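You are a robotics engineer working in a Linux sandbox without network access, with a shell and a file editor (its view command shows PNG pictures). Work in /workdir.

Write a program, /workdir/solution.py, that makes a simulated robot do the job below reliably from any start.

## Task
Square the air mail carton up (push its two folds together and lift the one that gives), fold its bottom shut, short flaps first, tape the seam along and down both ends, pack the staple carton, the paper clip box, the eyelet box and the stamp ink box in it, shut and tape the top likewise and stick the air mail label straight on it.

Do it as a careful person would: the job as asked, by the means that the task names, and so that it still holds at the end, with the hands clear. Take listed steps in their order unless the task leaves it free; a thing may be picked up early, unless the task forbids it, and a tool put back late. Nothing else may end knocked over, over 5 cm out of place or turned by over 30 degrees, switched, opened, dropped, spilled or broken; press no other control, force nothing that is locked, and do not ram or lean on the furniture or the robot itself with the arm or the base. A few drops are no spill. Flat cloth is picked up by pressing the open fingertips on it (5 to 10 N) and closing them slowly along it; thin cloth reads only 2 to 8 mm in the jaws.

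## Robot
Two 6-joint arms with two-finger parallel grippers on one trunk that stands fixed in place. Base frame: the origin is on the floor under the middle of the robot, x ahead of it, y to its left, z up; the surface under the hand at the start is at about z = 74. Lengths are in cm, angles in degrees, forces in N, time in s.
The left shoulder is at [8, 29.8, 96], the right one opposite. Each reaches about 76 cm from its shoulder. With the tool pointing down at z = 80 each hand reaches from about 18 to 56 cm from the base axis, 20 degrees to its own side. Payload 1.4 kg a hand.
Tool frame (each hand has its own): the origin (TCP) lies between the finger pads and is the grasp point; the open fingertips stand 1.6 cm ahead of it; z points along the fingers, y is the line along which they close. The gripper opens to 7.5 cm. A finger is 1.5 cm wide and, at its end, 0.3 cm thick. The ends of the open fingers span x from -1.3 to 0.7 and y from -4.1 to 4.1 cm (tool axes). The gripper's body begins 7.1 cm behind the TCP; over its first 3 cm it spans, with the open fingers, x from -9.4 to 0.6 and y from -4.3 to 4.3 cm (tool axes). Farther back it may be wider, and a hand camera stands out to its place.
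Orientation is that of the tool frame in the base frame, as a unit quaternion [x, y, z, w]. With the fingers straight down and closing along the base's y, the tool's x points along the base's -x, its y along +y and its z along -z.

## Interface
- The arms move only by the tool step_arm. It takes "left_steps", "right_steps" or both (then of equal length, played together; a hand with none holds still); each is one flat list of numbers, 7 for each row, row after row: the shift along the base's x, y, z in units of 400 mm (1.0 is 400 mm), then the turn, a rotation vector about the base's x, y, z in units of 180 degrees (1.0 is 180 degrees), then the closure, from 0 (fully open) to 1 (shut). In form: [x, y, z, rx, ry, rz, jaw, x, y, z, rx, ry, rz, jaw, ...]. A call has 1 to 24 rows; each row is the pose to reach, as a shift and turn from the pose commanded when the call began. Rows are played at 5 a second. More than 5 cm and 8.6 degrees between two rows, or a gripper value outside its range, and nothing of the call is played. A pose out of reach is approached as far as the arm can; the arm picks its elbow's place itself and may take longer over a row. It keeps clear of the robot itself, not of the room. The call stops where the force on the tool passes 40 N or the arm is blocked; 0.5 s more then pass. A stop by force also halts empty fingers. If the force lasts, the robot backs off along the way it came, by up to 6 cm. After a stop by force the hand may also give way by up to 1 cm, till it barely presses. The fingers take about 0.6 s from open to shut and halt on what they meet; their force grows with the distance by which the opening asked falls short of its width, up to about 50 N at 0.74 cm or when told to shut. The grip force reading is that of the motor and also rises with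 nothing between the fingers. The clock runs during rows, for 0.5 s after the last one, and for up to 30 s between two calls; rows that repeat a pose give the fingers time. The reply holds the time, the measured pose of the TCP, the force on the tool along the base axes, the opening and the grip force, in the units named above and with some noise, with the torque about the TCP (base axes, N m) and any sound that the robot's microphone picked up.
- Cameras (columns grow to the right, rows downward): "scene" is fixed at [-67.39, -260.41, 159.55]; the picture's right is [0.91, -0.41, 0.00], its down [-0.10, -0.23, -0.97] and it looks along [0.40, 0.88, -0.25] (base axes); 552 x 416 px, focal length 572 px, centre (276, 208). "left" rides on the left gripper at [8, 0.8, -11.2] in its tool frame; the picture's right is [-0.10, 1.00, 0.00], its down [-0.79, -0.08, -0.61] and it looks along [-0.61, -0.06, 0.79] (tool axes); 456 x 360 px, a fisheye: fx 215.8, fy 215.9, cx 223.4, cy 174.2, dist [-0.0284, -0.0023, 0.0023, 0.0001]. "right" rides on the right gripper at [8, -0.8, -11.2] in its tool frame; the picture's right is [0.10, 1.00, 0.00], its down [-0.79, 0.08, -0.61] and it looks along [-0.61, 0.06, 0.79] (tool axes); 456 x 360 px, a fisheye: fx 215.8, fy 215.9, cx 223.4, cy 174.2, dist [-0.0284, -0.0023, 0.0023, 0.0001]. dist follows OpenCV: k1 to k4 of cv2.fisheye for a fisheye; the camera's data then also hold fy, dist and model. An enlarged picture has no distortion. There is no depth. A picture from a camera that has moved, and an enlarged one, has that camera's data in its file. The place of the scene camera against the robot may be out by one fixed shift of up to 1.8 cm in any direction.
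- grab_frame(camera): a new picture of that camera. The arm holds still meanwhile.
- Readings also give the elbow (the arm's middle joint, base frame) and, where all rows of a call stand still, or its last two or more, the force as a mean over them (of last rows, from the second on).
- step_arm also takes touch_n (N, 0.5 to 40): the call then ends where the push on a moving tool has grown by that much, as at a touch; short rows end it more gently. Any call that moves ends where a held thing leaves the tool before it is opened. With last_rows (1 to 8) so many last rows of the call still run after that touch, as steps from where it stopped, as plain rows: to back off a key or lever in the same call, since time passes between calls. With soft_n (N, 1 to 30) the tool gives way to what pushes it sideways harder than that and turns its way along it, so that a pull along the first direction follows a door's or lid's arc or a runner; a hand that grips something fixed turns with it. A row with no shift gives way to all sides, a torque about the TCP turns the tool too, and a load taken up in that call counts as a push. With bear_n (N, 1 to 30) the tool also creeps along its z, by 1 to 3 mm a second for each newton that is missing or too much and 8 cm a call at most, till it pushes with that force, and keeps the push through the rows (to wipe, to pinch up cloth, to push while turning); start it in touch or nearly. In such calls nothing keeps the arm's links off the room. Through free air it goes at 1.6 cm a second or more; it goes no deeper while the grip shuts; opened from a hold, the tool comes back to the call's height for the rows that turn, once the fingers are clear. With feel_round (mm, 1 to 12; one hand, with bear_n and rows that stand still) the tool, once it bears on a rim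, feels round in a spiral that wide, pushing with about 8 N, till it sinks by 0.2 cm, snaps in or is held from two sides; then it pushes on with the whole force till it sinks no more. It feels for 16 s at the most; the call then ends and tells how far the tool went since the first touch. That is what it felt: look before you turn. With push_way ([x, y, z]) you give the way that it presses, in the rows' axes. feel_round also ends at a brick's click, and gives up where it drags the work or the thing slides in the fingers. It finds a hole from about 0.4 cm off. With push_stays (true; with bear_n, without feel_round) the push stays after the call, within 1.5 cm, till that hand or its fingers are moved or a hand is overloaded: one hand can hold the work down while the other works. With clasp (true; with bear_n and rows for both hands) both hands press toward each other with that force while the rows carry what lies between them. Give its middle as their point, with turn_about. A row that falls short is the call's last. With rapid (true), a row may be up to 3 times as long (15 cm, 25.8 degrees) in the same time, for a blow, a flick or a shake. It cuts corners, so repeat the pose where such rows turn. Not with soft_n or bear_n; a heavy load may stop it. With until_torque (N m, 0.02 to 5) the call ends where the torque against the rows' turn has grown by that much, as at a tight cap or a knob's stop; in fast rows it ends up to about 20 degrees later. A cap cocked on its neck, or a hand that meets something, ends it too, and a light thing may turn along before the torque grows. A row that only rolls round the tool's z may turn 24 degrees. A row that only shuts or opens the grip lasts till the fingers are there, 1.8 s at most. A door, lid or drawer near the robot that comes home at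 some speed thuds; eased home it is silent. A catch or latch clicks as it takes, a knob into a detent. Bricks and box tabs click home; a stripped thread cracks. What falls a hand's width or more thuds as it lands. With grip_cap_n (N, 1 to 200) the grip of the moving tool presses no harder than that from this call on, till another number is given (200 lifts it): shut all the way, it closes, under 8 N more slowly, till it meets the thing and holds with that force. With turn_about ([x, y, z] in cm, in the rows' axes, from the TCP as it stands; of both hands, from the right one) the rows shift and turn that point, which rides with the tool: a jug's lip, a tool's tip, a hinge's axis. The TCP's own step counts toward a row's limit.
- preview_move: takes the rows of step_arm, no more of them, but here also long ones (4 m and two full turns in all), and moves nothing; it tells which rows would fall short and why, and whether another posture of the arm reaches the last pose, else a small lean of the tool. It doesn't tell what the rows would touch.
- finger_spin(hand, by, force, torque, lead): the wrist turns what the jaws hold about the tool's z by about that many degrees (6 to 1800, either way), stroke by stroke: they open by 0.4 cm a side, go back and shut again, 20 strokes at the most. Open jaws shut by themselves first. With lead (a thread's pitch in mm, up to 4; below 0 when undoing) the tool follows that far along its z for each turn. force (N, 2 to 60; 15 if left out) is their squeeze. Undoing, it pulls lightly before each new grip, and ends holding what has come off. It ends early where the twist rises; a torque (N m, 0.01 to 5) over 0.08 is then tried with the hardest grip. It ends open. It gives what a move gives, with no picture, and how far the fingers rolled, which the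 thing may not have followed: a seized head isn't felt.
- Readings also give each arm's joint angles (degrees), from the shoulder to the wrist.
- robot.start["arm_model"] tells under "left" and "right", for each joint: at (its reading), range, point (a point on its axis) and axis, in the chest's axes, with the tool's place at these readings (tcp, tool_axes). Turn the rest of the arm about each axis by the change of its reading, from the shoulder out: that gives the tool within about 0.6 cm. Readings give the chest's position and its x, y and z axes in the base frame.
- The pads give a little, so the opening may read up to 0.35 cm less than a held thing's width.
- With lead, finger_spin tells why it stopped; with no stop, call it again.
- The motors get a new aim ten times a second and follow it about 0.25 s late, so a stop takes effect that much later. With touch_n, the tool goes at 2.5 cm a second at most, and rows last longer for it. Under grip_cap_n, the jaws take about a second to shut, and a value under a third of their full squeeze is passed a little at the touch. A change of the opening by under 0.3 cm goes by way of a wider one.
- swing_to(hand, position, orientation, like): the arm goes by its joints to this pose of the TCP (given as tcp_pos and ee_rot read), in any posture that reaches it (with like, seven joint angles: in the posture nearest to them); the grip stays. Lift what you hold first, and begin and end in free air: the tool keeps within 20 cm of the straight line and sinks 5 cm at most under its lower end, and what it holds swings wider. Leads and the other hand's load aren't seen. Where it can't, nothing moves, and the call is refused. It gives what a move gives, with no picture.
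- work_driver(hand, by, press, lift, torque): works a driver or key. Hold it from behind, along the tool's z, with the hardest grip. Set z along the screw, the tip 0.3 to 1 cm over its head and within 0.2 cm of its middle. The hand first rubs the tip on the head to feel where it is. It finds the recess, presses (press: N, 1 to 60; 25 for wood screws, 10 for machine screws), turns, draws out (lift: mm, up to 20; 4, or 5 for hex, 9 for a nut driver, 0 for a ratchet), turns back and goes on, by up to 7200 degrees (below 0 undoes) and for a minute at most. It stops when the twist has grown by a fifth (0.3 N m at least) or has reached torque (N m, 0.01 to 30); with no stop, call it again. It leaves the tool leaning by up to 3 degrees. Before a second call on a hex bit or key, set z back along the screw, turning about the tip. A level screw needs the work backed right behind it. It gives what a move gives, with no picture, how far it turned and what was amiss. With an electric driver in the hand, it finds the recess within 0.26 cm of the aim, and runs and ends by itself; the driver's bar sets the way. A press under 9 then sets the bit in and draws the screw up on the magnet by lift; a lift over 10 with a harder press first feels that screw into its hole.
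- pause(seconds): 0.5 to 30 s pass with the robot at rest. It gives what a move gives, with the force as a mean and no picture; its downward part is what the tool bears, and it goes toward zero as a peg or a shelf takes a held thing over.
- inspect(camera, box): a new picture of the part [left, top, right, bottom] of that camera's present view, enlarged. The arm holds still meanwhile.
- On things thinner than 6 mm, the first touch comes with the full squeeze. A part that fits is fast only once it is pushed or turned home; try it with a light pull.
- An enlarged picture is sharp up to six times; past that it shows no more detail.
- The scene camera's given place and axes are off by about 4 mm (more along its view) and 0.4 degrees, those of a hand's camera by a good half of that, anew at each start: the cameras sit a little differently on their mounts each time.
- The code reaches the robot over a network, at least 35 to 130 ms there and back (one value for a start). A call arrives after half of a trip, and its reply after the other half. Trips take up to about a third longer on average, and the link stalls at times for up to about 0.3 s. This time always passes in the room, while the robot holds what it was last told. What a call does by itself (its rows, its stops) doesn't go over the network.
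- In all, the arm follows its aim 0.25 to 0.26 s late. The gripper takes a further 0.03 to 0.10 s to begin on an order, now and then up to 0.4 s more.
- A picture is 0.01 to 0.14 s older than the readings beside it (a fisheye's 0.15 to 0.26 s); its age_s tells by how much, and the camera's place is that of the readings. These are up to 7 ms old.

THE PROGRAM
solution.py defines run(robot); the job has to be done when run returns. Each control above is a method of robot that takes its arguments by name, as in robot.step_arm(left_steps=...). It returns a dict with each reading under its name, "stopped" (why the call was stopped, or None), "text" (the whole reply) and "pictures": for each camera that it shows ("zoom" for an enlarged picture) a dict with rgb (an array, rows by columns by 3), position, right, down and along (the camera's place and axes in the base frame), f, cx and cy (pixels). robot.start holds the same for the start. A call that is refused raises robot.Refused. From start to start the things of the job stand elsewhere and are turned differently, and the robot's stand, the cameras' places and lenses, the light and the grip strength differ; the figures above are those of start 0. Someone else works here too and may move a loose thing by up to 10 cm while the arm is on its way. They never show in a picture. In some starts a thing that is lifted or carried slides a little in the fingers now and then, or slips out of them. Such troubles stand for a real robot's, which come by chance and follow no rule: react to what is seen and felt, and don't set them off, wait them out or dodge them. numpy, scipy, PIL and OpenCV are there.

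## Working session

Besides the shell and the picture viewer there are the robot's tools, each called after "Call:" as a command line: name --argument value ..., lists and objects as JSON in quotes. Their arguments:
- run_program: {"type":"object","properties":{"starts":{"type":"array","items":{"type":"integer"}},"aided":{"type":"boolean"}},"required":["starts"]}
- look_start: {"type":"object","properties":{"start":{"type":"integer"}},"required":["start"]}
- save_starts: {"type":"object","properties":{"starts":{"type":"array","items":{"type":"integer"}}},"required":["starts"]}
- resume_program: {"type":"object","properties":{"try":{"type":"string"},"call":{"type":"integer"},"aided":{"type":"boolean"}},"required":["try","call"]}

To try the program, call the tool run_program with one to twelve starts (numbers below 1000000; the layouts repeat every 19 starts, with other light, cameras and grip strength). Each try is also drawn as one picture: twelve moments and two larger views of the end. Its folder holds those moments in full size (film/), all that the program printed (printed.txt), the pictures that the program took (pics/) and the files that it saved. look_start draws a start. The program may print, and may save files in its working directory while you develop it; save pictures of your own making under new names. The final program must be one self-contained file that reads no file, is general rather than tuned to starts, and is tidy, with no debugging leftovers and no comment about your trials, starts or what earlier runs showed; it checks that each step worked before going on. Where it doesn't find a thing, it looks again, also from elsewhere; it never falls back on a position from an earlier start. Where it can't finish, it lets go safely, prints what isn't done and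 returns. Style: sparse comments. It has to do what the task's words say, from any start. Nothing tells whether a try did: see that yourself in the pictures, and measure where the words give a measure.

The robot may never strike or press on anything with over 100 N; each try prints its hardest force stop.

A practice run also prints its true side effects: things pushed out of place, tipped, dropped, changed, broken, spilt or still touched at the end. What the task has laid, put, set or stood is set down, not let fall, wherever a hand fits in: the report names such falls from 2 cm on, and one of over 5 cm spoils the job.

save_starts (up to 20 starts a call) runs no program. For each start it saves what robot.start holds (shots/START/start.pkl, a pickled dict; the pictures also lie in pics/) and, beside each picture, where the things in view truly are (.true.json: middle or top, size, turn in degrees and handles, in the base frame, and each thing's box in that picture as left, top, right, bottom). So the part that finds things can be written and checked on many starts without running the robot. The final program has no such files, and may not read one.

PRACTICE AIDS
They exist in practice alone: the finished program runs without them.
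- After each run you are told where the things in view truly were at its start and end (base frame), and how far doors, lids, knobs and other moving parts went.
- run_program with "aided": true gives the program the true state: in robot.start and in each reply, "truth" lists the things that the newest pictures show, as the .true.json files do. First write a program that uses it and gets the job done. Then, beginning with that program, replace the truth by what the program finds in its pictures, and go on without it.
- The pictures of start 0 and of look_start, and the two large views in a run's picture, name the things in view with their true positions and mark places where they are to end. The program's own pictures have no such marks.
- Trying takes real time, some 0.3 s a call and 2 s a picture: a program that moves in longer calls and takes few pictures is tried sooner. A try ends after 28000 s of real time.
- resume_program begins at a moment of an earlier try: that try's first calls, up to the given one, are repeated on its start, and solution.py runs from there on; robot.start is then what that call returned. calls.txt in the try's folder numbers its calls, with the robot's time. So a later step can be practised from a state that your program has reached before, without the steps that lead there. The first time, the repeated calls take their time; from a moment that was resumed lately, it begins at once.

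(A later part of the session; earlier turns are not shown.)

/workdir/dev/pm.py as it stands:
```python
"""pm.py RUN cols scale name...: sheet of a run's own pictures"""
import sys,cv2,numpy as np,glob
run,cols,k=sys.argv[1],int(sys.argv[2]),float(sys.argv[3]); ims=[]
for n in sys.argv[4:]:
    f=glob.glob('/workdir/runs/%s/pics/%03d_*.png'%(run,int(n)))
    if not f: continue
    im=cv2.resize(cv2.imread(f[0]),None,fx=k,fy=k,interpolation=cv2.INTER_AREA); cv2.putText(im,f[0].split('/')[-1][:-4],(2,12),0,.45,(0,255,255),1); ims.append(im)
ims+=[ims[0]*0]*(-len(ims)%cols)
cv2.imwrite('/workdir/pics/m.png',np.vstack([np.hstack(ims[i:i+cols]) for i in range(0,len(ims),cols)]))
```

```bash
cd /workdir; python3 dev/pm.py 062_start188 4 0.7 198 202 225 226 228 242 244 250 262; python3 - <<'E'
import cv2
a=cv2.imread('/workdir/runs/062_start188/film/06_309s.png'); print(a.shape)
E
cat src/c_room.py
```

```text
(400, 640, 3)


# ---------------------------------------------------------------- keeping clear of things

def beads(a, b, radius, count):
    return np.column_stack([np.linspace(a, b, count), np.full(count, radius)])


def placed(pose, balls):
    return np.column_stack([pose @ balls[:, :3], balls[:, 3]])


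@functools.cache
def hand_balls(hand, opening):
    """The gripper as balls (x, y, z, radius) in the tool frame; the first six are its camera."""
    balls = [[(8.5, 0.8 * SIDE[hand], -11.9, 1.9)], beads((0, 0, -11.9), (6, 0.8 * SIDE[hand], -11.9), 0.9, 5),
             beads((-4.4, 0, -10), (-4.4, 0, -17), 3.1, 3)]
    for side in (-1, 0, 1):
        balls.append(beads((-7.8, 2.7 * side, -8.3), (-0.9, 2.7 * side, -8.3), 2.0, 3))
    for side in (-1, 1):
        for z, flare, thick, count in ((1.3, -0.9, 0.3, 2), (0, -1.9, 0.5, 2), (-1.5, -3.1, 0.7, 3), (-3, -4.9, 1.4, 4),
                                       (-4.4, -7.5, 2.1, 4), (-6, -9.3, 3.2, 4)):
            y, r = side * (opening + thick) / 2, max(thick / 2, 0.3)
            balls.append(beads((0.65 - r, y, z), (flare + r, y, z), r, count))
    return np.vstack(balls)


def arm_balls(hand, pose, opening=0.0):
    """The upper arm (six balls), forearm, wrist and gripper as balls in the base frame."""
    _, (_, shoulder, elbow, knuckle, wrist, _), axes = chain(hand, joints(hand, pose)[0])
    bend = knuckle - rot(axes[2], FORE_BEND) @ unit(knuckle - elbow) * 24.5
    return np.vstack([beads(shoulder, elbow, 4.2, 6), beads(bend, knuckle, 3.8, 8),
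                      beads(wrist, wrist + 5 * axes[4], 3.5, 3), placed(pose, hand_balls(hand, round(opening, 1)))])


def apart(a, b):
    return (cdist(a[:, :3], b[:, :3]) - a[:, None, 3] - b[:, 3]).min()


def clear_of(balls, boxes):
    half = np.linalg.norm(boxes[:, :, :3], axis=1)
    out = np.abs((balls[:, :3] - boxes[:, None, :, 3]) @ (boxes[:, :, :3] / half[:, None])) - half[:, None]
    return (np.linalg.norm(np.maximum(out, 0), axis=2) + np.minimum(out.max(axis=2), 0) - balls[:, 3]).min()


def by_joints(hand, poses, count):
    """So many poses, evenly spread along the joints' straight way through the given ones."""
    q = np.array([joints(hand, pose)[0] for pose in poses])
    along = np.cumsum([0, *np.abs(np.diff(q, axis=0) * (1, 1, 1, 0.7, 0.6, 0.4)).max(axis=1) + 1e-6])
    marks = np.linspace(0, along[-1], count + 1)[1:]
    return [chain(hand, row)[0] for row in np.column_stack([np.interp(marks, along, column) for column in q.T])]


def facing(hand, yaw, pitch, swing=0.0, roll=0.0):
    """Tool axes: pitched down from the yaw, swung toward the other hand, and rolled."""
    return rot(Z, yaw) @ rot(Y, pitch) @ rot(Z, -SIDE[hand] * swing) @ frame(X, -Z) @ rot(Z, SIDE[hand] * roll)


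def stance(hand, x, y, z, yaw, pitch, swing=0.0, roll=0.0):
    """A pose given for the left hand, mirrored for the right."""
    return Pose((x, SIDE[hand] * y, z), facing(hand, SIDE[hand] * yaw, pitch, swing, roll))


def leaning(yaw, lean, roll=0.0):
    """Tool axes for a hand whose body leans toward the yaw."""
    return down(yaw + 180, lean) @ rot(Z, roll)


HOME = {h: stance(h, 30, 36, 101, 0, 78) for h in HANDS}
FIXTURES = np.array([box((2, 0, 81.5), (28, 90, 7)), box((-7, 0, 110), (14, 14, 50))])
BERTH = box((2, 0, 81.5), (30, 92, 9))
NOTHING = np.zeros((0, 4))


class Room:
    """What stands about, and how the hands get past it."""

    def __init__(self, arms):
        self.arms, self.things = arms, {}
        self.held, self.halfway = {h: NOTHING for h in HANDS}, dict(HOME)
        self.fixed = {"table": [box((50, 0, 78), (64, 200, 8))], "walls": [box((56, 0, 95), (2, 200, 60), LEANING)]}

    def obstacles(self, but=()):
        boxes = {**self.fixed, **{name: thing.boxes() for name, thing in self.things.items()}}
        return np.concatenate([FIXTURES] + [boxes[name] for name in boxes if name not in but])

    def balls(self, hand, pose, opening=None):
        opening = self.arms.opening[hand] if opening is None else opening
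        return np.vstack([arm_balls(hand, pose, opening), placed(pose, self.held[hand])])

    def gap(self, hand, pose, obstacles, opening=None):
        balls = self.balls(hand, pose, opening)
        return min(clear_of(balls[6:], obstacles), apart(balls[17:], balls[:6]) - 1)

    def ease(self, hand, path, obstacles, opening=None):
        """The least room that the hand has on this path: to things in cm, to its joints' stops in 8 degrees."""
        poses = [w[0] if isinstance(w, tuple) else w for w in path]
        least = min(margin(hand, pose) for pose in poses) / 8
        return least if least < 0 else min(least, *(self.gap(hand, pose, obstacles, opening) for pose in poses))

    def easiest(self, hand, options, path, but=(), opening=None, enough=2.5, also=()):
        """The first option whose path has room enough, or else the one with most, and its room."""
        obstacles, best = np.array([*self.obstacles(but), *also]), (None, -np.inf)
        for option in options:
            ease = self.ease(hand, path(option), obstacles, opening)
            if ease > best[1] + 0.05:
                best = option, ease
            if ease >= enough:
                break
        return best

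    def ways(self, hand, goal, opening, slack):
        """Ways to the goal that keep clear of the room, the simplest first."""
        start, obstacles = self.arms.want[hand], self.obstacles()
        ends = [(pose, self.gap(hand, pose, obstacles, opening) - 0.3, margin(hand, pose)) for pose in (start, goal)]
        least = min(8, ends[0][2] - 1, ends[1][2] - 1) - 3 * slack

        def free(pose):
            wanted = min(3.0, *(gap + 0.25 * pose.gap(end)[0] for end, gap, _ in ends)) - slack
            return margin(hand, pose) > least and self.gap(hand, pose, obstacles, opening) > wanted

        def offs(pose):
            near = [pose.shifted(by) for by in (7 * Z, 13 * Z, -7 * pose.R[:, 2], 8 * SIDE[hand] * Y + 5 * Z)]
            return [[]] + [[off] for off in near if all(free(p) for p in by_joints(hand, [pose, off], 3))]

        pairs = [(a, b) for a in offs(start) for b in offs(goal)]
        vias = sorted((a + middle + b for a, b in pairs for middle in ([], [self.halfway[hand]])), key=len)
        dice = np.random.default_rng(0)
        between = (joints(hand, start)[0] + joints(hand, goal)[0]) / 2
        for k in range(len(vias) + 150):
            if k >= len(vias):
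                a, b = pairs[dice.integers(len(pairs))]
                q = np.clip(between + dice.normal((0, -15, 0, -10, 0, 0), (25, 15, 20, 25, 25, 30)), *LIMITS.T)
                vias.append(a + [chain(hand, q)[0]] + b)
            if all(free(pose) for pose in vias[k]):
                way = by_joints(hand, [start] + vias[k] + [goal], 20)
                if all(free(way[i]) for i in np.argsort(np.arange(20) * 7 % 20)):
                    yield way

    def travel(self, left=None, right=None, opening=None, **options):
        """Takes the hands to these poses through free air, by another way if they are stopped."""
        goals = {h: goal for h, goal in zip(HANDS, (left, right)) if goal is not None}
        asked = opening if isinstance(opening, dict) else {h: opening for h in goals}
        for skip in range(3):
            moves = next(filter(None, (self.route(goals, asked, skip, slack) for slack in (0, 0.8, 1.6, 2.4))), None)
            if not moves:
                raise Failed("there is no free way for the hands")
            if not any(self.arms.move(**paths, opening=asked, **options) for paths in moves):
                for h in goals:
                    if self.arms.astray(h) and not len(self.held[h]):
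                        self.arms.regain(h)
                return
        raise Failed("the hands are held up on their way")

    def route(self, goals, asked, skip, slack):
        """The moves, of both hands at once or of one after the other, that keep the arms apart."""
        arms = self.arms
        wide = {h: max(arms.opening[h], asked.get(h) or 0) for h in HANDS}
        finders = {h: itertools.islice(self.ways(h, goals[h], wide[h], slack), skip, None) if h in goals
                   else iter([[arms.want[h]]]) for h in HANDS}
        first = {h: self.balls(h, arms.want[h], wide[h]) for h in HANDS}
        last = {h: self.balls(h, goals.get(h, arms.want[h]), wide[h]) for h in HANDS}
        wanted = min(2.5, apart(*first.values()) - 0.3, apart(*last.values()) - 0.3) - slack / 2
        found = {h: [] for h in HANDS}
        for _ in range(12):
            for h in HANDS:
                found[h] += [(way, [self.balls(h, p, wide[h]) for p in way]) for way in itertools.islice(finders[h], 1)]
            for (way_l, balls_l), (way_r, balls_r) in itertools.product(found["left"], found["right"]):
                left, right = {"left": way_l}, {"right": way_r}
                for moves, pairs in (
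                        ([left | right], zip(balls_l, balls_r)),
                        ([left, right], [(b, first["right"]) for b in balls_l] + [(last["left"], b) for b in balls_r]),
                        ([right, left], [(first["left"], b) for b in balls_r] + [(b, last["right"]) for b in balls_l])):
                    if (len(moves) > 1 or len(goals) > 1) and all(apart(a, b) > wanted for a, b in pairs):
                        return [paths for paths in moves if paths.keys() <= goals.keys()]
        return None
```

View /workdir/pics/m.png

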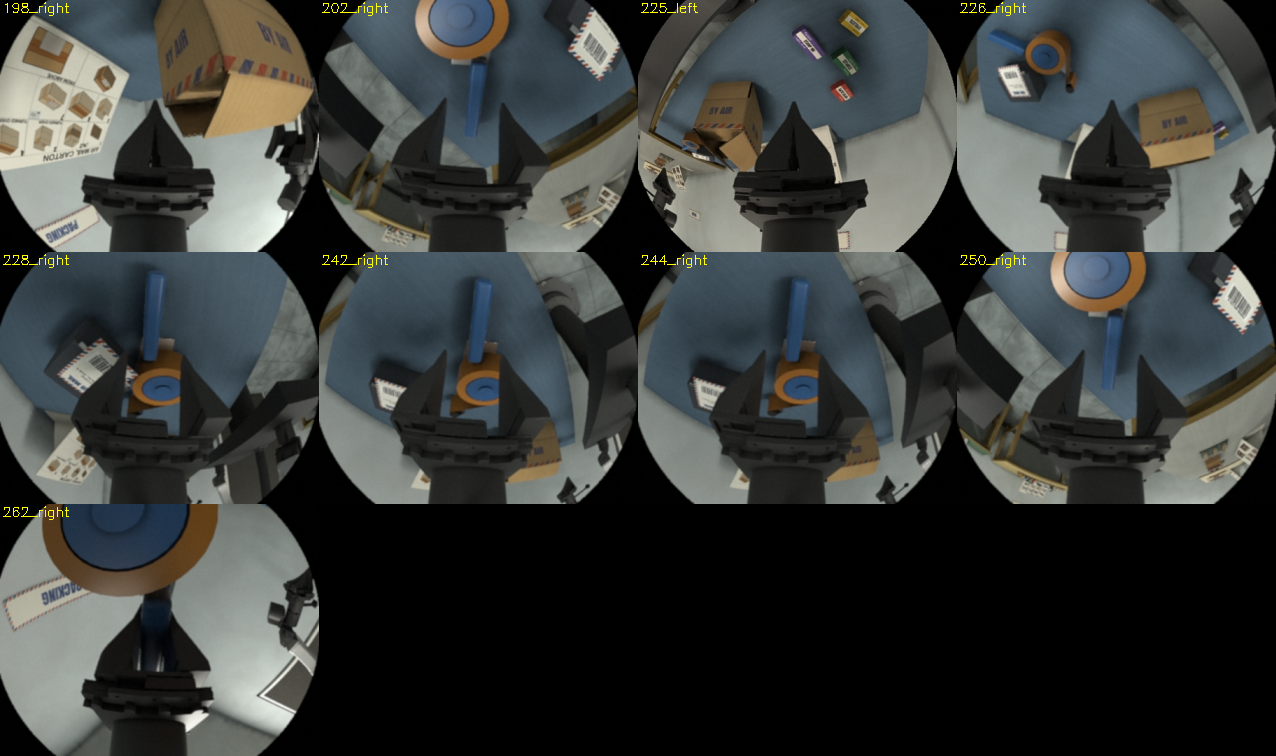

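```bash
cd /workdir; cat src/a_core.py
```

```text
"""Erect, tape, pack, shut and label an air mail carton with two arms."""
import contextlib
import copy
import functools
import itertools

import cv2
import numpy as np
from scipy.linalg import block_diag
from scipy.spatial.distance import cdist
from scipy.spatial.transform import Rotation

X, Y, Z = np.eye(3)
HANDS = ("left", "right")
SIDE = {"left": 1.0, "right": -1.0}
OTHER = {"left": "right", "right": "left"}
TABLE = 74.0


class Failed(Exception):
    """A step that did not work and cannot be mended."""


def vec(*a):
    return np.array(a, float)


def unit(v):
    v = np.asarray(v, float)
    return v / np.linalg.norm(v)


def rot(axis, degrees):
    return cv2.Rodrigues(unit(axis) * np.radians(degrees))[0]


def turn(rotation_vector):
    return cv2.Rodrigues(np.radians(rotation_vector))[0]


def rotvec(R):
    return Rotation.from_matrix(R).as_rotvec(degrees=True)


def wrap(angle, period=360.0):
    return (angle + period / 2) % period - period / 2


def heading(v):
    return np.degrees(np.arctan2(v[1], v[0]))


def flat(degrees):
    return vec(np.cos(np.radians(degrees)), np.sin(np.radians(degrees)), 0)


def frame(z, x):
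    """Axes with z as given and x as near as possible to the given one."""
    z = unit(z)
    x = unit(x - z * np.dot(x, z))
    return np.column_stack([x, np.cross(z, x), z])


def down(yaw=0.0, lean=0.0):
    """Fingers down with the camera behind them; a lean lifts the tips toward the yaw."""
    return rot(Z, yaw) @ rot(Y, -lean) @ frame(-Z, -X)


class Pose:
    """A rigid placement: position p and axes R."""

    def __init__(self, p=(0, 0, 0), R=np.eye(3)):
        self.p, self.R = np.array(p, float), np.array(R, float)

    def __matmul__(self, other):
        if isinstance(other, Pose):
            return Pose(self.p + self.R @ other.p, self.R @ other.R)
        return self.p + np.asarray(other, float) @ self.R.T

    def inv(self):
        return Pose(-self.R.T @ self.p, self.R.T)

    def shifted(self, d):
        return Pose(self.p + d, self.R)

    def turned(self, axis, degrees, about=None):
        Q = rot(axis, degrees)
        about = self.p if about is None else np.asarray(about, float)
        return Pose(about + Q @ (self.p - about), Q @ self.R)

    def toward(self, other, t):
        return Pose(self.p + t * (other.p - self.p), turn(t * rotvec(other.R @ self.R.T)) @ self.R)

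    def gap(self, other):
        return np.linalg.norm(other.p - self.p), np.linalg.norm(rotvec(other.R @ self.R.T))

    def near(self, other, distance, angle):
        return max(np.divide(self.gap(other), (distance, angle))) < 1


# ---------------------------------------------------------------- arm model

UPPER, FORE, FORE_BEND = 26.4, np.hypot(24.5, 6.0), np.degrees(np.arctan2(6.0, 24.5))
STIFFNESS = vec(80, 80, 80, 10, 10, 10)
FRICTION = vec(0.27, 0.52, 0.52, 0.4, 0.43, 0.37)
TIP = vec(-0.2, 0, 1.6)
OPEN = 7.5
LIMITS = np.array([[-148, 148], [-88, 118], [22, 175], [-88, 88], [2, 178], [-118, 118]], float)


def joints(hand, pose):
    """The six joint angles for a tool pose, and the arm's spare length."""
    x, _, z = pose.R.T
    wrist = pose.p - 16.63 * z - 4.4 * x - vec(6, 30 * SIDE[hand], 96)
    q1 = heading(wrist)
    out, side = flat(q1), flat(q1 + 90)
    pitch = np.degrees(np.arctan2(-z[2], z @ out))
    swing = np.degrees(np.arcsin(np.clip(z @ side, -1, 1)))
    r = wrist @ out - 2 - 7.4 * np.cos(np.radians(pitch))
    h = wrist[2] + 7.4 * np.sin(np.radians(pitch))
    d = np.hypot(r, h)
    bend = np.degrees(np.arccos(np.clip((d * d - UPPER ** 2 - FORE ** 2) / (2 * UPPER * FORE), -1, 1)))
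    q2 = np.degrees(np.arctan2(r, h) - np.arctan2(FORE * np.sin(np.radians(bend)),
                                                  UPPER + FORE * np.cos(np.radians(bend))))
    q3 = bend + FORE_BEND
    q4 = wrap(pitch - (q2 + q3 - 90))
    rest = rot(Z, q1) @ rot(Y, pitch) @ rot(Z, swing) @ frame(X, -Z)
    roll = heading(rest.T @ x)
    return vec(q1, q2, q3, q4, 90 + swing, roll), UPPER + FORE - d


def chain(hand, q):
    """The tool pose at these joint angles, with each joint's place and axis."""
    base, plane = vec(6, 30 * SIDE[hand], 96), rot(Z, q[0])
    shoulder = base + 2 * plane[:, 0]
    elbow = shoulder + UPPER * (plane @ rot(Y, q[1]))[:, 2]
    knuckle = elbow + FORE * (plane @ rot(Y, q[1] + q[2] - FORE_BEND))[:, 2]
    link = plane @ rot(Y, q[1] + q[2] + q[3] - 90)
    wrist = knuckle + 7.4 * link[:, 0]
    R = link @ rot(Z, q[4] - 90) @ frame(X, -Z) @ rot(Z, q[5])
    places = np.array([base, shoulder, elbow, knuckle, wrist, wrist])
    axes = np.array([Z, plane[:, 1], plane[:, 1], plane[:, 1], link[:, 2], R[:, 2]])
    return Pose(wrist + 16.63 * R[:, 2] + 4.4 * R[:, 0], R), places, axes


def tip(point, R):
    """The tool pose that has the fingertips at the point."""
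    return Pose(point - R @ TIP, R)


def margin(hand, pose):
    """How many degrees the pose keeps from the nearest joint stop or from full stretch."""
    q, spare = joints(hand, pose)
    room = np.minimum(q - LIMITS[:, 0], LIMITS[:, 1] - q)
    room[4] -= 8
    return min(room.min(), 8 * spare)


def twist(place, axis, about):
    """The shift and turn of a point for one degree round an axis through a place."""
    return np.r_[np.radians(np.cross(axis, about - place)), axis]


class Flaws:
    """How far an arm truly is from its readings: joint offsets, its base's shift and tilt, its camera's seat."""

    SPREAD = vec(0.6, 1.0, 0.8, 2.4, 0.9, 2.4, 0.45, 0.5, 0.4, 0.3, 0.5, 0.2, 0.2, 0.25, 0.3, 0.3, 0.3)

    def __init__(self, hand, values=np.zeros(17)):
        self.hand, self.values = hand, values
        self.foot = vec(6, 30 * SIDE[hand], 96)
        usual, places, axes = chain(hand, joints(hand, Pose((38, 22 * SIDE[hand], 84), down()))[0])
        turns = [(p, a) for p, a in zip(places, axes)] + [(self.foot, X), (self.foot, Y)]
        self.made_up = np.array([twist(p, a, usual.p)[:3] for p, a in turns])
        tilt = vec(*values[9:11] + (-0.25 * SIDE[hand], -0.9), 0)
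        shift = values[6:9] + (0, 0.4 * SIDE[hand], 0.15) - np.r_[values[:6], tilt[:2]] @ self.made_up
        self.base = Pose(self.foot + shift, turn(tilt)) @ Pose(-self.foot)
        self.seat = Pose(values[11:14], turn(values[14:]))

    def offsets(self, q):
        pose, places, axes = chain(self.hand, q)
        weight = np.einsum("ij,ij->i", axes, np.cross(pose @ (-3.5, 0, -11) - places, -0.1 * Z))
        return self.values[:6] + weight * (0, 0, 0, 0.45, 1.0, 1.0) + (0, 0.7, 0, 0, 0, 0)

    def true(self, read):
        q = joints(self.hand, read)[0]
        return self.base @ chain(self.hand, q + self.offsets(q))[0]

    def levers(self, tool, camera):
        """How each of the values shifts and turns the camera."""
        _, places, axes = chain(self.hand, joints(self.hand, tool)[0])
        turns = [(p, a) for p, a in zip(places, axes)] + [(self.foot, X), (self.foot, Y)]
        turns = np.array([twist(p, a, camera.p) for p, a in turns]) - np.pad(self.made_up, ((0, 0), (0, 3)))
        return np.vstack([turns[:6], np.eye(3, 6), turns[6:], np.kron(np.eye(2), camera.R.T)]).T

    def command(self, pose, forces, trail):
        """The command under which the soft arm stands at the pose and exerts these (force, tool point) pairs.

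        The trail is dragged behind the joints, to tell which way friction acts. At a joint's stop the first
        pair's point keeps its place and the orientation gives way."""
        pose, point = self.base.inv() @ pose, forces[0][1]
        q = joints(self.hand, pose)[0]
        reached, places, axes = chain(self.hand, q)
        torques = sum(np.einsum("ij,ij->i", axes, np.cross((pose @ at - places) / 100, force)) for force, at in forces)
        q = q - self.offsets(q) + np.degrees(torques / STIFFNESS)
        trail[:] = np.clip(trail, q - 0.5, q + 0.5)
        q = q + 2 * FRICTION * (q - trail)
        goal = chain(self.hand, q)[0] @ point + pose @ point - reached @ point
        for _ in range(10):
            q = np.clip(q, *LIMITS.T)
            reached, places, axes = chain(self.hand, q)
            miss = goal - reached @ point
            if np.linalg.norm(miss) < 0.02:
                break
            levers = np.cross(axes, reached @ point - places) * ((q > LIMITS[:, 0]) & (q < LIMITS[:, 1]))[:, None]
            q = q + np.degrees(levers @ np.linalg.solve(levers.T @ levers + 9 * np.eye(3), miss))
        return reached


def bridge(before, row, stride):
    """The row of commands, led up to by as many rows as strides of this length need."""
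    parts = max(int(max(np.divide(before[h].gap(row[h]), (stride, 8.5)))) + 1 for h in row)
    return [{h: before[h].toward(row[h], (k + 1) / parts) for h in row} for k in range(parts)]


class Arms:
    """Moves both arms. A waypoint is a pose, or a pose and the force that the hand is to exert there."""

    def __init__(self, robot):
        self.robot = robot
        self.last = robot.start
        self.flaws = {h: Flaws(h) for h in HANDS}
        self.want = {h: self.pose(h) for h in HANDS}
        self.told = {h: self.read(h) for h in HANDS}
        self.trail = {h: joints(h, self.read(h))[0] for h in HANDS}
        self.push = {h: np.zeros(3) for h in HANDS}
        self.point = {h: TIP for h in HANDS}
        self.load = {h: (np.zeros(3), TIP) for h in HANDS}
        self.opening = {h: OPEN for h in HANDS}
        self.lost = set()

    def read(self, hand):
        return Pose(self.last[hand + "_tcp_pos"], Rotation.from_quat(self.last[hand + "_ee_rot"]).as_matrix())

    def pose(self, hand):
        return self.flaws[hand].true(self.read(hand))

    def tip(self, hand):
        return self.pose(hand) @ TIP

    def width(self, hand):
        return self.last[hand + "_gripper_width"]

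    def wait(self, seconds=0.5):
        self.last = self.robot.pause(seconds=seconds)

    def move(self, left=None, right=None, speed=20.0, spin=40.0, opening=None, hold=0, **options):
        """Go through one waypoint or a list of them a hand; returns why that was cut short, or None."""
        paths = {h: p if isinstance(p, list) else [p] for h, p in zip(HANDS, (left, right)) if p is not None}
        legs = max(len(p) for p in paths.values())
        for h, p in paths.items():
            p = [w if isinstance(w, tuple) else (w, np.zeros(3)) for w in p]
            paths[h] = [(self.want[h], self.push[h])] + p + p[-1:] * (legs - len(p))
            asked = opening.get(h) if isinstance(opening, dict) else opening
            self.opening[h] = self.opening[h] if asked is None else asked

        def lasts(a, b):
            far, angle = a[0].gap(b[0])
            return max(far / speed, angle / spin, np.linalg.norm(b[1] - a[1]) / (3 * speed), 1e-6)

        ends = np.cumsum([0] + [max(lasts(p[i], p[i + 1]) for p in paths.values()) for i in range(legs)])
        marks = [0.0]
        for end in ends[1:]:
            if end - marks[-1] > 0.12 or end == ends[-1]:
                marks += list(np.linspace(marks[-1], end, max(int(np.ceil((end - marks[-1]) * 5 - 1e-6)), 1) + 1)[1:])
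        rows = []
        for t in marks[1:] + marks[-1:] * hold:
            i = int(np.clip(np.searchsorted(ends, t - 1e-9) - 1, 0, legs - 1))
            share = min((t - ends[i]) / (ends[i + 1] - ends[i]), 1.0)
            row = {}
            for h, p in paths.items():
                push = p[i][1] + share * (p[i + 1][1] - p[i][1])
                row[h] = self.flaws[h].command(p[i][0].toward(p[i + 1][0], share),
                                               [(push, self.point[h]), self.load[h]], self.trail[h])
            rows += bridge(rows[-1] if rows else self.told, row, 4.9)
        for h, p in paths.items():
            self.want[h], self.push[h] = p[-1]
        return self._play(rows, options)

    def _play(self, rows, options):
        while rows:
            size = -(-len(rows) // -(-len(rows) // 24))
            part, rows = {h: [row[h] for row in rows[:size]] for h in rows[0]}, rows[size:]
            steps = {h + "_steps": [float(v) for pose in poses for v in
                                    (*(pose.p - self.told[h].p) / 40, *rotvec(pose.R @ self.told[h].R.T) / 180,
                                     1 - self.opening[h] / OPEN)] for h, poses in part.items()}
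            self.last = self.robot.step_arm(**steps, **options)
            self.told.update({h: poses[-1] for h, poses in part.items()})
            short = any(key.startswith(h + " hand out of reach") for h in part for key in self.last)
            why = self.last["stopped"] or ("out of reach" if short else None)
            if why:
                # An arm that merely sags under its load may be taken for blocked at a call's end.
                sagged = "blocked" in why and any(f"row {size} ({h}" in why and self.load[h][0].any() for h in part)
                self._take_stock(part, go_on=sagged and rows)
                if not (sagged and rows):
                    return None if sagged else why
                rows[:1] = bridge(self.told, rows[0], 1.5)
        return None

    def _take_stock(self, moved, go_on):
        """A stop sets both arms' aims to where they are, so a hand that was holding something down presses anew."""
        hands = HANDS if self.last["stopped"] else moved
        pressing = {h: self.told[h] for h in hands if h not in moved and self.push[h].any()}
        self.wait(0.7)
        self.lost.update(hands)
        for h in hands:
            self.told[h] = self.flaws[h].command(self.pose(h), [self.load[h]], self.trail[h])
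            if h in moved and not go_on:
                self.want[h], self.push[h] = self.pose(h), np.zeros(3)
        if pressing:
            self._play(bridge(self.told, pressing, 1.5), {})

    def astray(self, hand):
        return hand in self.lost or np.linalg.norm(self.tip(hand) - self.want[hand] @ TIP) > 1.6

    def regain(self, hand):
        """After a stop the robot's aim is only roughly known; the tool's miss in free air tells the rest."""
        self.wait(0.7)
        pose, want, told = self.pose(hand), self.want[hand], self.told[hand]
        self.told[hand] = Pose(told.p + pose.p - want.p, pose.R @ want.R.T @ told.R)
        self.lost.discard(hand)
        self.go(hand, want, speed=8, hold=1)

    def go(self, hand, path, **options):
        return self.move(**{hand: path}, **options)

    def shift(self, hand, by, **options):
        return self.go(hand, self.want[hand].shifted(by), **options)

    def grip(self, hand, opening, **options):
        self.go(hand, (self.want[hand], self.push[hand]), opening=opening, **options)
        return self.width(hand)
```

```bash
cd /workdir; python3 - <<'E'
import cv2,glob,numpy as np
ims=[]
for s in range(188,200):
    fs=sorted(glob.glob('runs/062_start%d/pics/*_left.png'%s))
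    print(s,[f.split('/')[-1] for f in sorted(glob.glob('runs/062_start%d/pics/*.png'%s))[-9:]])
    a=cv2.imread('runs/062_start%d/film.png'%s)
    e=cv2.imread(sorted(glob.glob('runs/062_start%d/film/*.png'%s))[-1])
    c=e[130:330,170:470]
    c=cv2.resize(c,None,fx=1.4,fy=1.4,interpolation=cv2.INTER_CUBIC); cv2.putText(c,str(s),(2,14),0,.5,(0,255,255),1); ims.append(c)
cv2.imwrite('pics/m.png',np.vstack([np.hstack(ims[i:i+3]) for i in range(0,12,3)]))
E
```

```text
188 ['543_right.png', '546_right.png', '557_right.png', '563_left.png', '564_right.png', '579_left.png', '580_right.png', '582_right.png', '595_right.png']
189 ['491_right.png', '494_right.png', '506_right.png', '510_left.png', '511_right.png', '527_left.png', '528_right.png', '530_right.png', '542_right.png']
190 ['506_right.png', '509_right.png', '521_right.png', '526_left.png', '527_right.png', '543_left.png', '544_right.png', '546_right.png', '558_right.png']
191 ['486_right.png', '490_right.png', '501_right.png', '505_left.png', '506_right.png', '522_left.png', '523_right.png', '525_right.png', '537_right.png']
192 ['482_right.png', '486_right.png', '497_right.png', '502_left.png', '503_right.png', '518_left.png', '519_right.png', '522_right.png', '534_right.png']
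193 ['492_right.png', '496_right.png', '508_right.png', '512_left.png', '513_right.png', '529_left.png', '530_right.png', '532_right.png', '544_right.png']
194 ['449_right.png', '454_right.png', '465_right.png', '469_left.png', '470_right.png', '486_left.png', '487_right.png', '489_right.png', '502_right.png']
195 ['468_right.png', '472_right.png', '483_right.png', '488_left.png', '489_right.png', '504_left.png', '505_right.png', '508_right.png', '520_right.png']
196 ['460_right.png', '464_right.png', '475_right.png', '480_left.png', '481_right.png', '497_left.png', '498_right.png', '500_right.png', '513_right.png']
197 ['489_right.png', '492_right.png', '505_right.png', '511_left.png', '512_right.png', '530_left.png', '531_right.png', '533_right.png', '545_right.png']
198 ['464_right.png', '467_right.png', '478_right.png', '482_left.png', '483_right.png', '499_left.png', '500_right.png', '502_right.png', '515_right.png']
199 ['515_right.png', '520_right.png', '531_right.png', '535_left.png', '536_right.png', '552_left.png', '553_right.png', '555_right.png', '567_right.png']
```

View /workdir/pics/m.png

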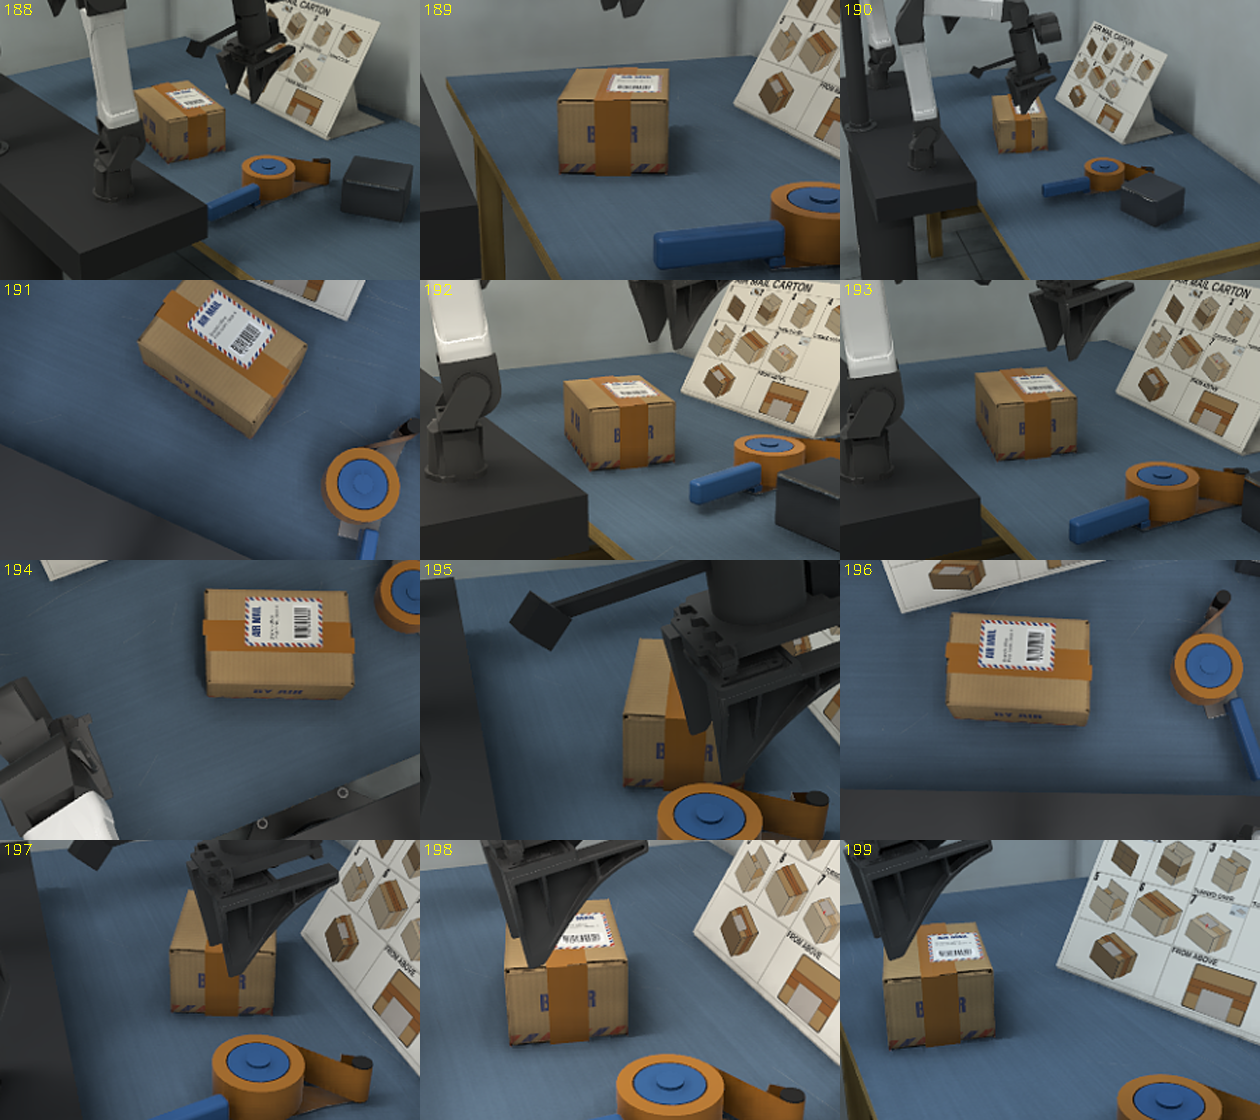

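```bash
cd /workdir; python3 - <<'E'
import cv2,glob,numpy as np
ims=[]
for s in range(188,200):
    fs=sorted(glob.glob('runs/062_start%d/pics/*_left.png'%s))
    e=cv2.imread(fs[-1])
    c=cv2.resize(e[0:260,60:400],None,fx=1.25,fy=1.25,interpolation=cv2.INTER_CUBIC); cv2.putText(c,str(s),(2,14),0,.5,(0,255,255),1); ims.append(c)
cv2.imwrite('pics/m.png',np.vstack([np.hstack(ims[i:i+3]) for i in range(0,12,3)]))
E
cat src/k_label.py src/y_run.py src/zz_main.py
```

```text
# ---------------------------------------------------------------- labelling

PEEL = vec(-1.9, 0, 0)


def label_grip(skew, pitch, roll):
    """The fingertips on the label's free end, which is bent up by the pitch about the feeder's edge."""
    return Pose(PEEL, rot(Y, pitch)) @ Pose(-1.9 * X, rot(Z, skew) @ frame(X, -Z) @ rot(Z, roll)) @ Pose(-1.6 * Z)


def label_opening(grip):
    return min(2.2 + 7.6 * abs(grip.R[0, 1]), OPEN)


def label_place(lid):
    return lid @ Pose((0, -2.9, 0.1))


def to_label(label, grip):
    at = label @ grip
    return [at.shifted(up * Z - back * flat(heading(at.R[:, 2]))) for back, up in ((5, 4), (5, 0), (0, 0))]


def off_feeder(label, grip):
    return [(label @ grip).shifted(up * Z - back * label.R[:, 0]) for back, up in ((3.5, 0.8), (5, 11))]


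def laying(place, grip, angle):
    """The hand on the arc about the label's far end."""
    return place @ Pose(10 * (X - rot(Y, angle) @ X) - (0.6, 0, 0.35)) @ grip


def dabbing(place, along, up, force=0.0):
    return tip(place @ (along, 0, up), leaning(100, 42)), -force * Z


def label_plan(bench):
    """The grip to take the label with, the grip to lay it with and the carton's place that leave most room."""
    room, label, carton, best = bench.room, bench.things["label"].pose, bench.things["carton"], (None, -np.inf)
    lids = [Pose((*bench.spot[:2], lid_of(carton).p[2]), rot(Z, yaw)) for yaw in (90, 80, 70)]
    for skew, roll in itertools.product((0, -10, 10, -20, 20, -30, 30), (90, -90)):
        grip = label_grip(skew, 22, roll)
        lid, lay = room.easiest("right", lids, lambda lid: [laying(label_place(lid), grip, angle) for angle in (0, 60)],
                                but=("carton",), opening=1.5, enough=2)
        herded = carton.at(lid @ lid_of(carton).inv() @ carton.pose)
        obstacles = np.vstack([room.obstacles(("label", "feeder", "carton")), herded.boxes()])
        for pitch in (20, 30, 40, 50):
            pick = label_grip(skew, pitch, roll)
            ease = room.ease("right", to_label(label, pick) + off_feeder(label, pick), obstacles, label_opening(pick))
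            score = min(ease, lay, 2) - 0.01 * abs(skew) - 0.01 * pitch
            best = max(best, ((pick, grip, lid), score), key=lambda pair: pair[1])
    return best[0]


def take_label(bench, grip):
    """Pinches the label's free end and peels it off; says whether the feeder is then seen bare."""
    arms = bench.arms
    there = bench.hover("label", lambda: {"right": to_label(bench.things["label"].pose, grip)[0]}, label_opening(grip))
    label = bench.things["label"].pose
    bench.room.fixed["feeder"] = FEEDER.at(label).boxes()
    if not there:
        return False
    arms.go("right", to_label(label, grip)[1:], speed=5, hold=1)
    for opening in np.linspace(label_opening(grip), 0, 8)[1:]:
        arms.grip("right", opening)
    arms.go("right", off_feeder(label, grip)[0], speed=3)
    arms.go("right", off_feeder(label, grip)[1], speed=6, hold=1)
    return probed(bench.views(["right"]), label.p[None], label.R, LABEL.probes[:1])[0] < 0.3


def present_label(bench, grip):
    """Holds the label over its place."""
    def poses():
        place = label_place(lid_of(bench.things["carton"]))
        return {"left": dabbing(place, 12, 9)[0], "right": laying(place, grip, 75)}

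    bench.room.held["right"] = placed(grip.inv(), beads(2 * PEEL, (2, 0, -6), 3.5, 3))
    bench.room.travel(**poses(), opening={"left": 3.5}, speed=12, spin=25, hold=1)
    bench.follow("carton", poses, None, LOOSE)


def lay_label(bench, grip):
    """Lowers the label from its far end on, presses it down with the left hand and draws the right one out."""
    arms, place = bench.arms, label_place(lid_of(bench.things["carton"]))

    def dab(along):
        arms.go("left", [arms.want["left"].shifted(1.5 * Z), dabbing(place, along, 1.5), dabbing(place, along, 0.3),
                         dabbing(place, along, 0.3, 6)], speed=4, hold=1)

    arms.go("right", laying(place, grip, 55), speed=3, spin=15, hold=1)
    arms.go("right", [laying(place, grip, angle) for angle in (45, 35, 25, 15, 6)], speed=3, hold=1)
    arms.go("left", dabbing(place, 3, 2), speed=10)
    for along in (3, 0):
        dab(along)
    bench.room.held["right"] = NOTHING
    arms.shift("right", 0.5 * Z, opening=1.4, hold=2)
    arms.shift("right", -3.5 * place.R[:, 0], speed=2, hold=1)
    arms.shift("right", -6 * place.R[:, 0] + 4 * Z, speed=8)
    for along in (-3.2, -5.2, 1, 5.2):
        dab(along)
    arms.go("left", [arms.want["left"], dabbing(place, 12, 9)], speed=8)
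    bench.things["label"] = LABEL.at(place)


def check_label(bench):
    views = []
    for place in LOOKOUTS[::-1]:
        views += bench.look_from(place)
        bench.see("carton", views, LOOSE)
        if bench.see("label", views, radius=4):
            label = lid_of(bench.things["carton"]).inv() @ bench.things["label"].pose
            if abs(heading(label.R[:, 0])) < 8:
                return
    raise Failed("the label is not seen to sit straight on the carton")


def stick_label(bench):
    for attempt in range(4):
        pick, grip, lid = label_plan(bench)
        herd(bench, lid)
        bench.room.travel(left=HOME["left"])
        if take_label(bench, pick.shifted(0.25 * attempt * X)):
            present_label(bench, grip)
            lay_label(bench, grip)
            return check_label(bench)
    raise Failed("the label did not come off the feeder")


# ---------------------------------------------------------------- the job

def put_gun_back(bench):
    if bench.gun_home:
        move_gun(bench, bench.gun_home)
    bench.room.travel(**HOME)


def put_held_back(bench):
    for name, thing in list(bench.carried.items()):
        hand, width = ("right", HANDLE) if name == "gun" else ("left", thing.shape[1])
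        set_down(bench, hand, name, thing.pose, bench.grips[hand], 11, width, min(width + 3, OPEN))


STEPS = (("find the things", Bench.survey), ("make room", make_room), ("square the carton up", square_up),
         ("turn its bottom up", stand_on_top), ("fold the bottom shut", fold_shut), ("tape the bottom", tape_shut),
         ("stand the carton on its bottom", stand_on_bottom), ("pack the boxes", pack_boxes), ("fold the top shut", fold_shut),
         ("tape the top", tape_shut), ("stick the label on", stick_label), ("put the tape gun back", put_gun_back))


def run(robot):
    bench = Bench(robot)
    for done, (_, step) in enumerate(STEPS):
        try:
            step(bench)
        except (Failed, robot.Refused) as trouble:
            print(f"Stopped: {trouble}. Not done: " + ", ".join(words for words, _ in STEPS[done:]) + ".")
            for tidy in (put_held_back, put_gun_back):
                with contextlib.suppress(Failed, robot.Refused):
                    tidy(bench)
            return
    print("The carton is packed, taped and labelled.")
```

View /workdir/pics/m.png

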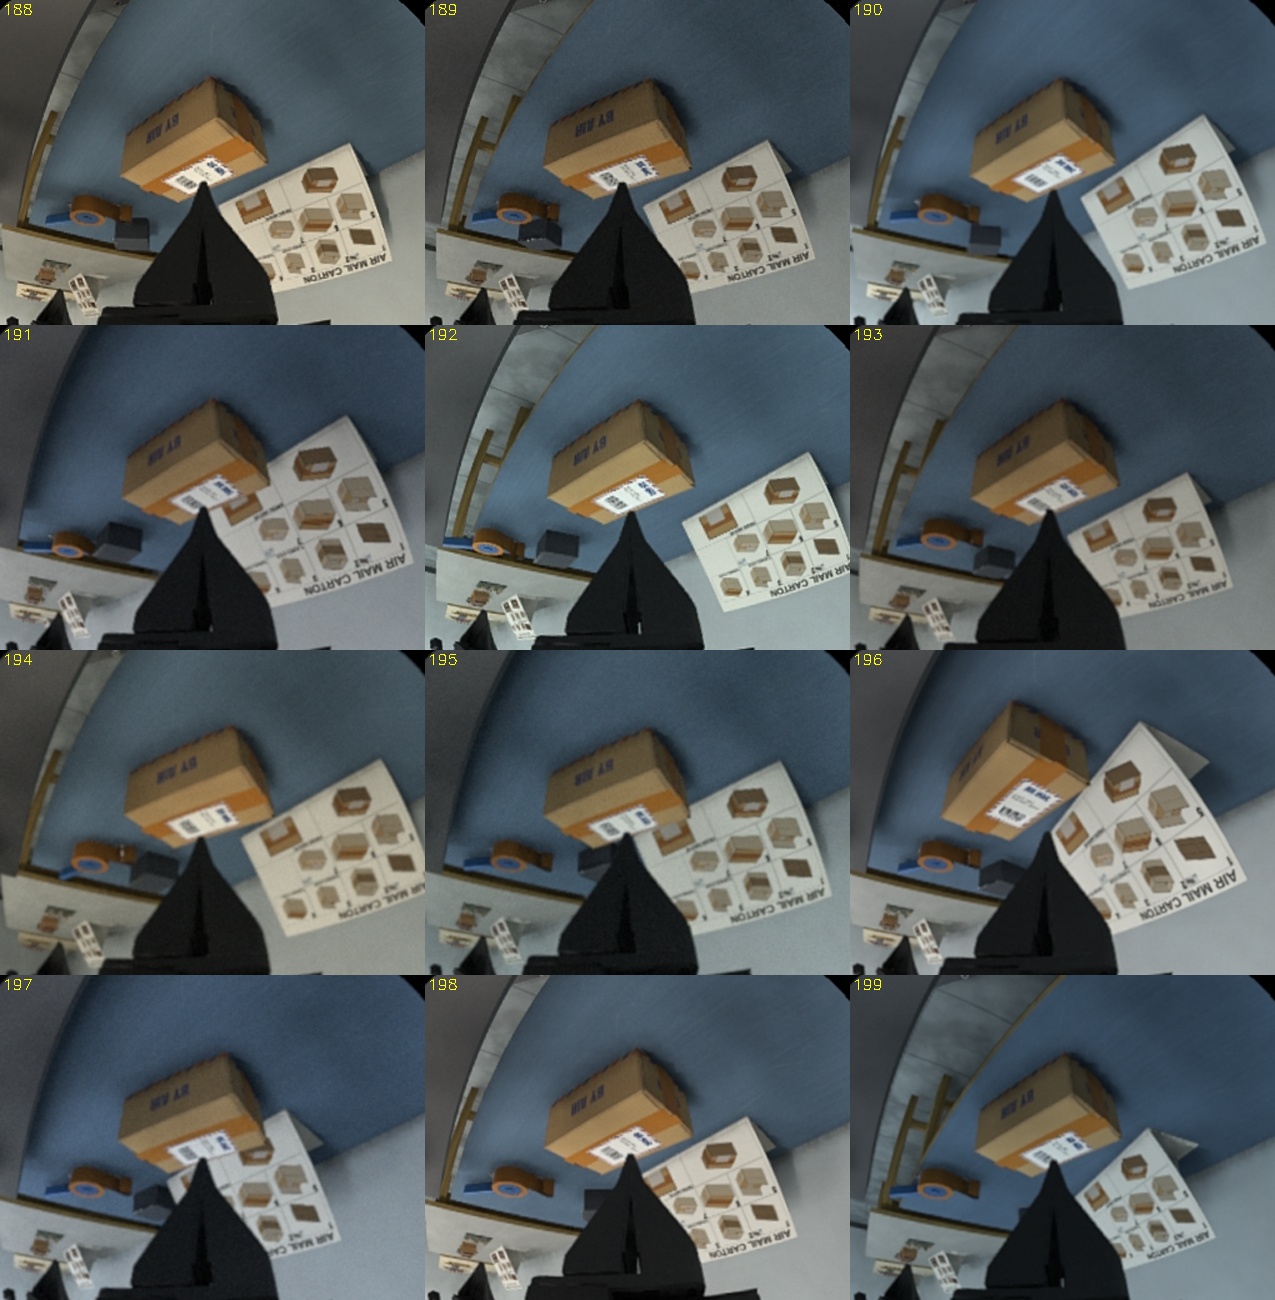

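```bash
cd /workdir
cat > solution.py <<'E'
def run(robot):
    print(robot.start["text"])
E
```

```text
(no output)
```

Call:
resume_program --try "062_start188" --call 205

```text
start 188: the program ran to its end; ended at 357 s after 0 calls; force stops 1, the hardest at 40 N; side effects: none; picture: runs/063_start188/film.png
truly, at the start (base frame, cm): staple carton middle [30.2, 15.8, 75.5], turned 84.0 degrees; air mail carton inside top [48.5, -4.1, 81.3], turned 158.0 degrees; paper clip box middle [55.6, 34.3, 75.2], turned -170.0 degrees; eyelet box middle [42.1, 14.7, 75.4], turned -106.0 degrees; stamp ink box middle [38.2, 28.8, 75.7], turned -50.0 degrees; air mail label middle [52.9, -48.7, 81.5], turned -59.0 degrees; blue tape gun middle [38.9, -30.4, 76.9], turned 4.0 degrees; label feeder middle [55.1, -47.4, 77.7], turned -59.0 degrees; air mail carton front top flap middle [43.5, -16.3, 74.2], turned to 0.0 degrees (shut 90.0, open 0.0); air mail carton back top flap middle [30.6, -10.9, 75.1], turned to 0.0 degrees (shut 90.0, open 0.0); air mail carton left top flap middle [46.9, -17.2, 74.8], turned to 0.0 degrees (shut 90.0, open 0.0); air mail carton right top flap middle [27.5, -9.2, 74.4], turned to -0.0 degrees (shut 90.0, open 0.0)
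truly, at the end (base frame, cm): air mail carton middle [38.0, -4.4, 86.1], turned -33.0 degrees; staple carton middle [45.0, 39.0, 75.5], turned -167.0 degrees; air mail carton inside top [41.9, 1.6, 90.6], turned -33.0 degrees; paper clip box middle [55.6, 34.3, 75.2], turned -170.0 degrees; eyelet box middle [35.0, 44.9, 75.4], turned -153.0 degrees; stamp ink box middle [35.1, 33.1, 75.7], turned 6.0 degrees; air mail label middle [52.9, -48.7, 81.5], turned -59.0 degrees; blue tape gun middle [35.0, -42.0, 76.9], turned 49.0 degrees; label feeder middle [55.1, -47.4, 77.7], turned -59.0 degrees; air mail carton left wall middle [33.2, 7.2, 86.1], turned to 87.3 degrees (shut 90.0, open 0.0); air mail carton left bottom flap middle [36.1, 5.2, 90.7], turned to 92.5 degrees (shut 90.0, open 0.0); air mail carton back bottom flap middle [44.8, 5.0, 93.5], turned to 51.0 degrees (shut 90.0, open 0.0); air mail carton back wall middle [46.3, 7.3, 86.1], turned to 92.7 degrees (shut 90.0, open 0.0); air mail carton left top flap middle [33.2, 7.2, 77.9], turned to 0.0 degrees (shut 90.0, open 0.0); air mail carton front bottom flap middle [39.5, -2.1, 93.5], turned to 49.7 degrees (shut 90.0, open 0.0); air mail carton back top flap middle [46.2, 7.2, 77.5], turned to 2.7 degrees (shut 90.0, open 0.0)
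truly, parts that move: air mail carton front top flap turns from 90 (shut) to 0 (open) degrees: 0 at the start, 0 to 2 on the way, 0.5 at the end; air mail carton back top flap turns from 90 (shut) to 0 (open) degrees: 0 at the start, 0 to 11.5 on the way, 2.7 at the end; air mail carton left top flap turns from 90 (shut) to 0 (open) degrees: 0 at the start, 0 to 0 on the way, 0 at the end; air mail carton right top flap turns from 90 (shut) to 0 (open) degrees: -0 at the start, -0.2 to -0 on the way, -0 at the end; air mail carton right bottom flap turns from 90 (shut) to 0 (open) degrees: -0 at the start, -0.2 to 154.1 on the way, 92.8 at the end; air mail carton back bottom flap turns from 90 (shut) to 0 (open) degrees: 0 at the start, 0 to 87.3 on the way, 51 at the end; air mail carton back wall turns from 90 (shut) to 0 (open) degrees: 178 at the start, 45 to 178 on the way, 92.7 at the end; air mail carton left wall turns from 90 (shut) to 0 (open) degrees: 2 at the start, 2 to 135 on the way, 87.3 at the end
time_s: 357.2
left_tcp_pos: [28.92, 32.04, 100.92]
left_ee_rot: [0.221, 0.958, -0.018, 0.182]
left_force: [-0.4, 0.3, 0.0]
left_mean force: [0.89, -0.04, 0.57]
left_wrist_torque: [-0.04, -0.01, -0.04]
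left_gripper_width: 0.0
left_grasp_force: 43.3
left_joint angles: [-5.8, -18.4, 0.0, 113.2, 65.9, 81.4, -30.3]
left_elbow: [-0.29, 29.39, 121.1]
right_tcp_pos: [29.78, -50.19, 75.79]
right_ee_rot: [-0.386, 0.919, 0.053, 0.061]
right_force: [-0.9, 0.6, 1.6]
right_mean force: [-1.76, 1.35, 8.4]
right_wrist_torque: [-0.04, -0.04, 0.0]
right_gripper_width: 5.47
right_grasp_force: 0.1
right_joint angles: [-37.2, 30.3, 0.0, 120.7, 30.8, 80.9, -83.0]
right_elbow: [18.2, -39.29, 118.81]
right joints allow a turn about the tool's z of: [210.0, -30.0]
chest position: [-0.01, 0.01, 96.0]
chest axes: [[1.0, 0.0, 0.0], [0.0, 1.0, 0.0], [0.0, 0.0, 1.0]]
stops so far: 1, the hardest at 40 N
stopped in row 1 (right hand): the force on the tool passed its limit at 40 N (the readings are from after the stop); the commanded pose is now the measured one
```

```bash
cd /workdir; cp dev/final_v2.py solution.py; ls runs | tail -3
```

```text
062_start198
062_start199
063_start188
```

```bash
cd /workdir; cmp solution.py dev/final_v2.py && echo tidy
```

```text
tidy
```

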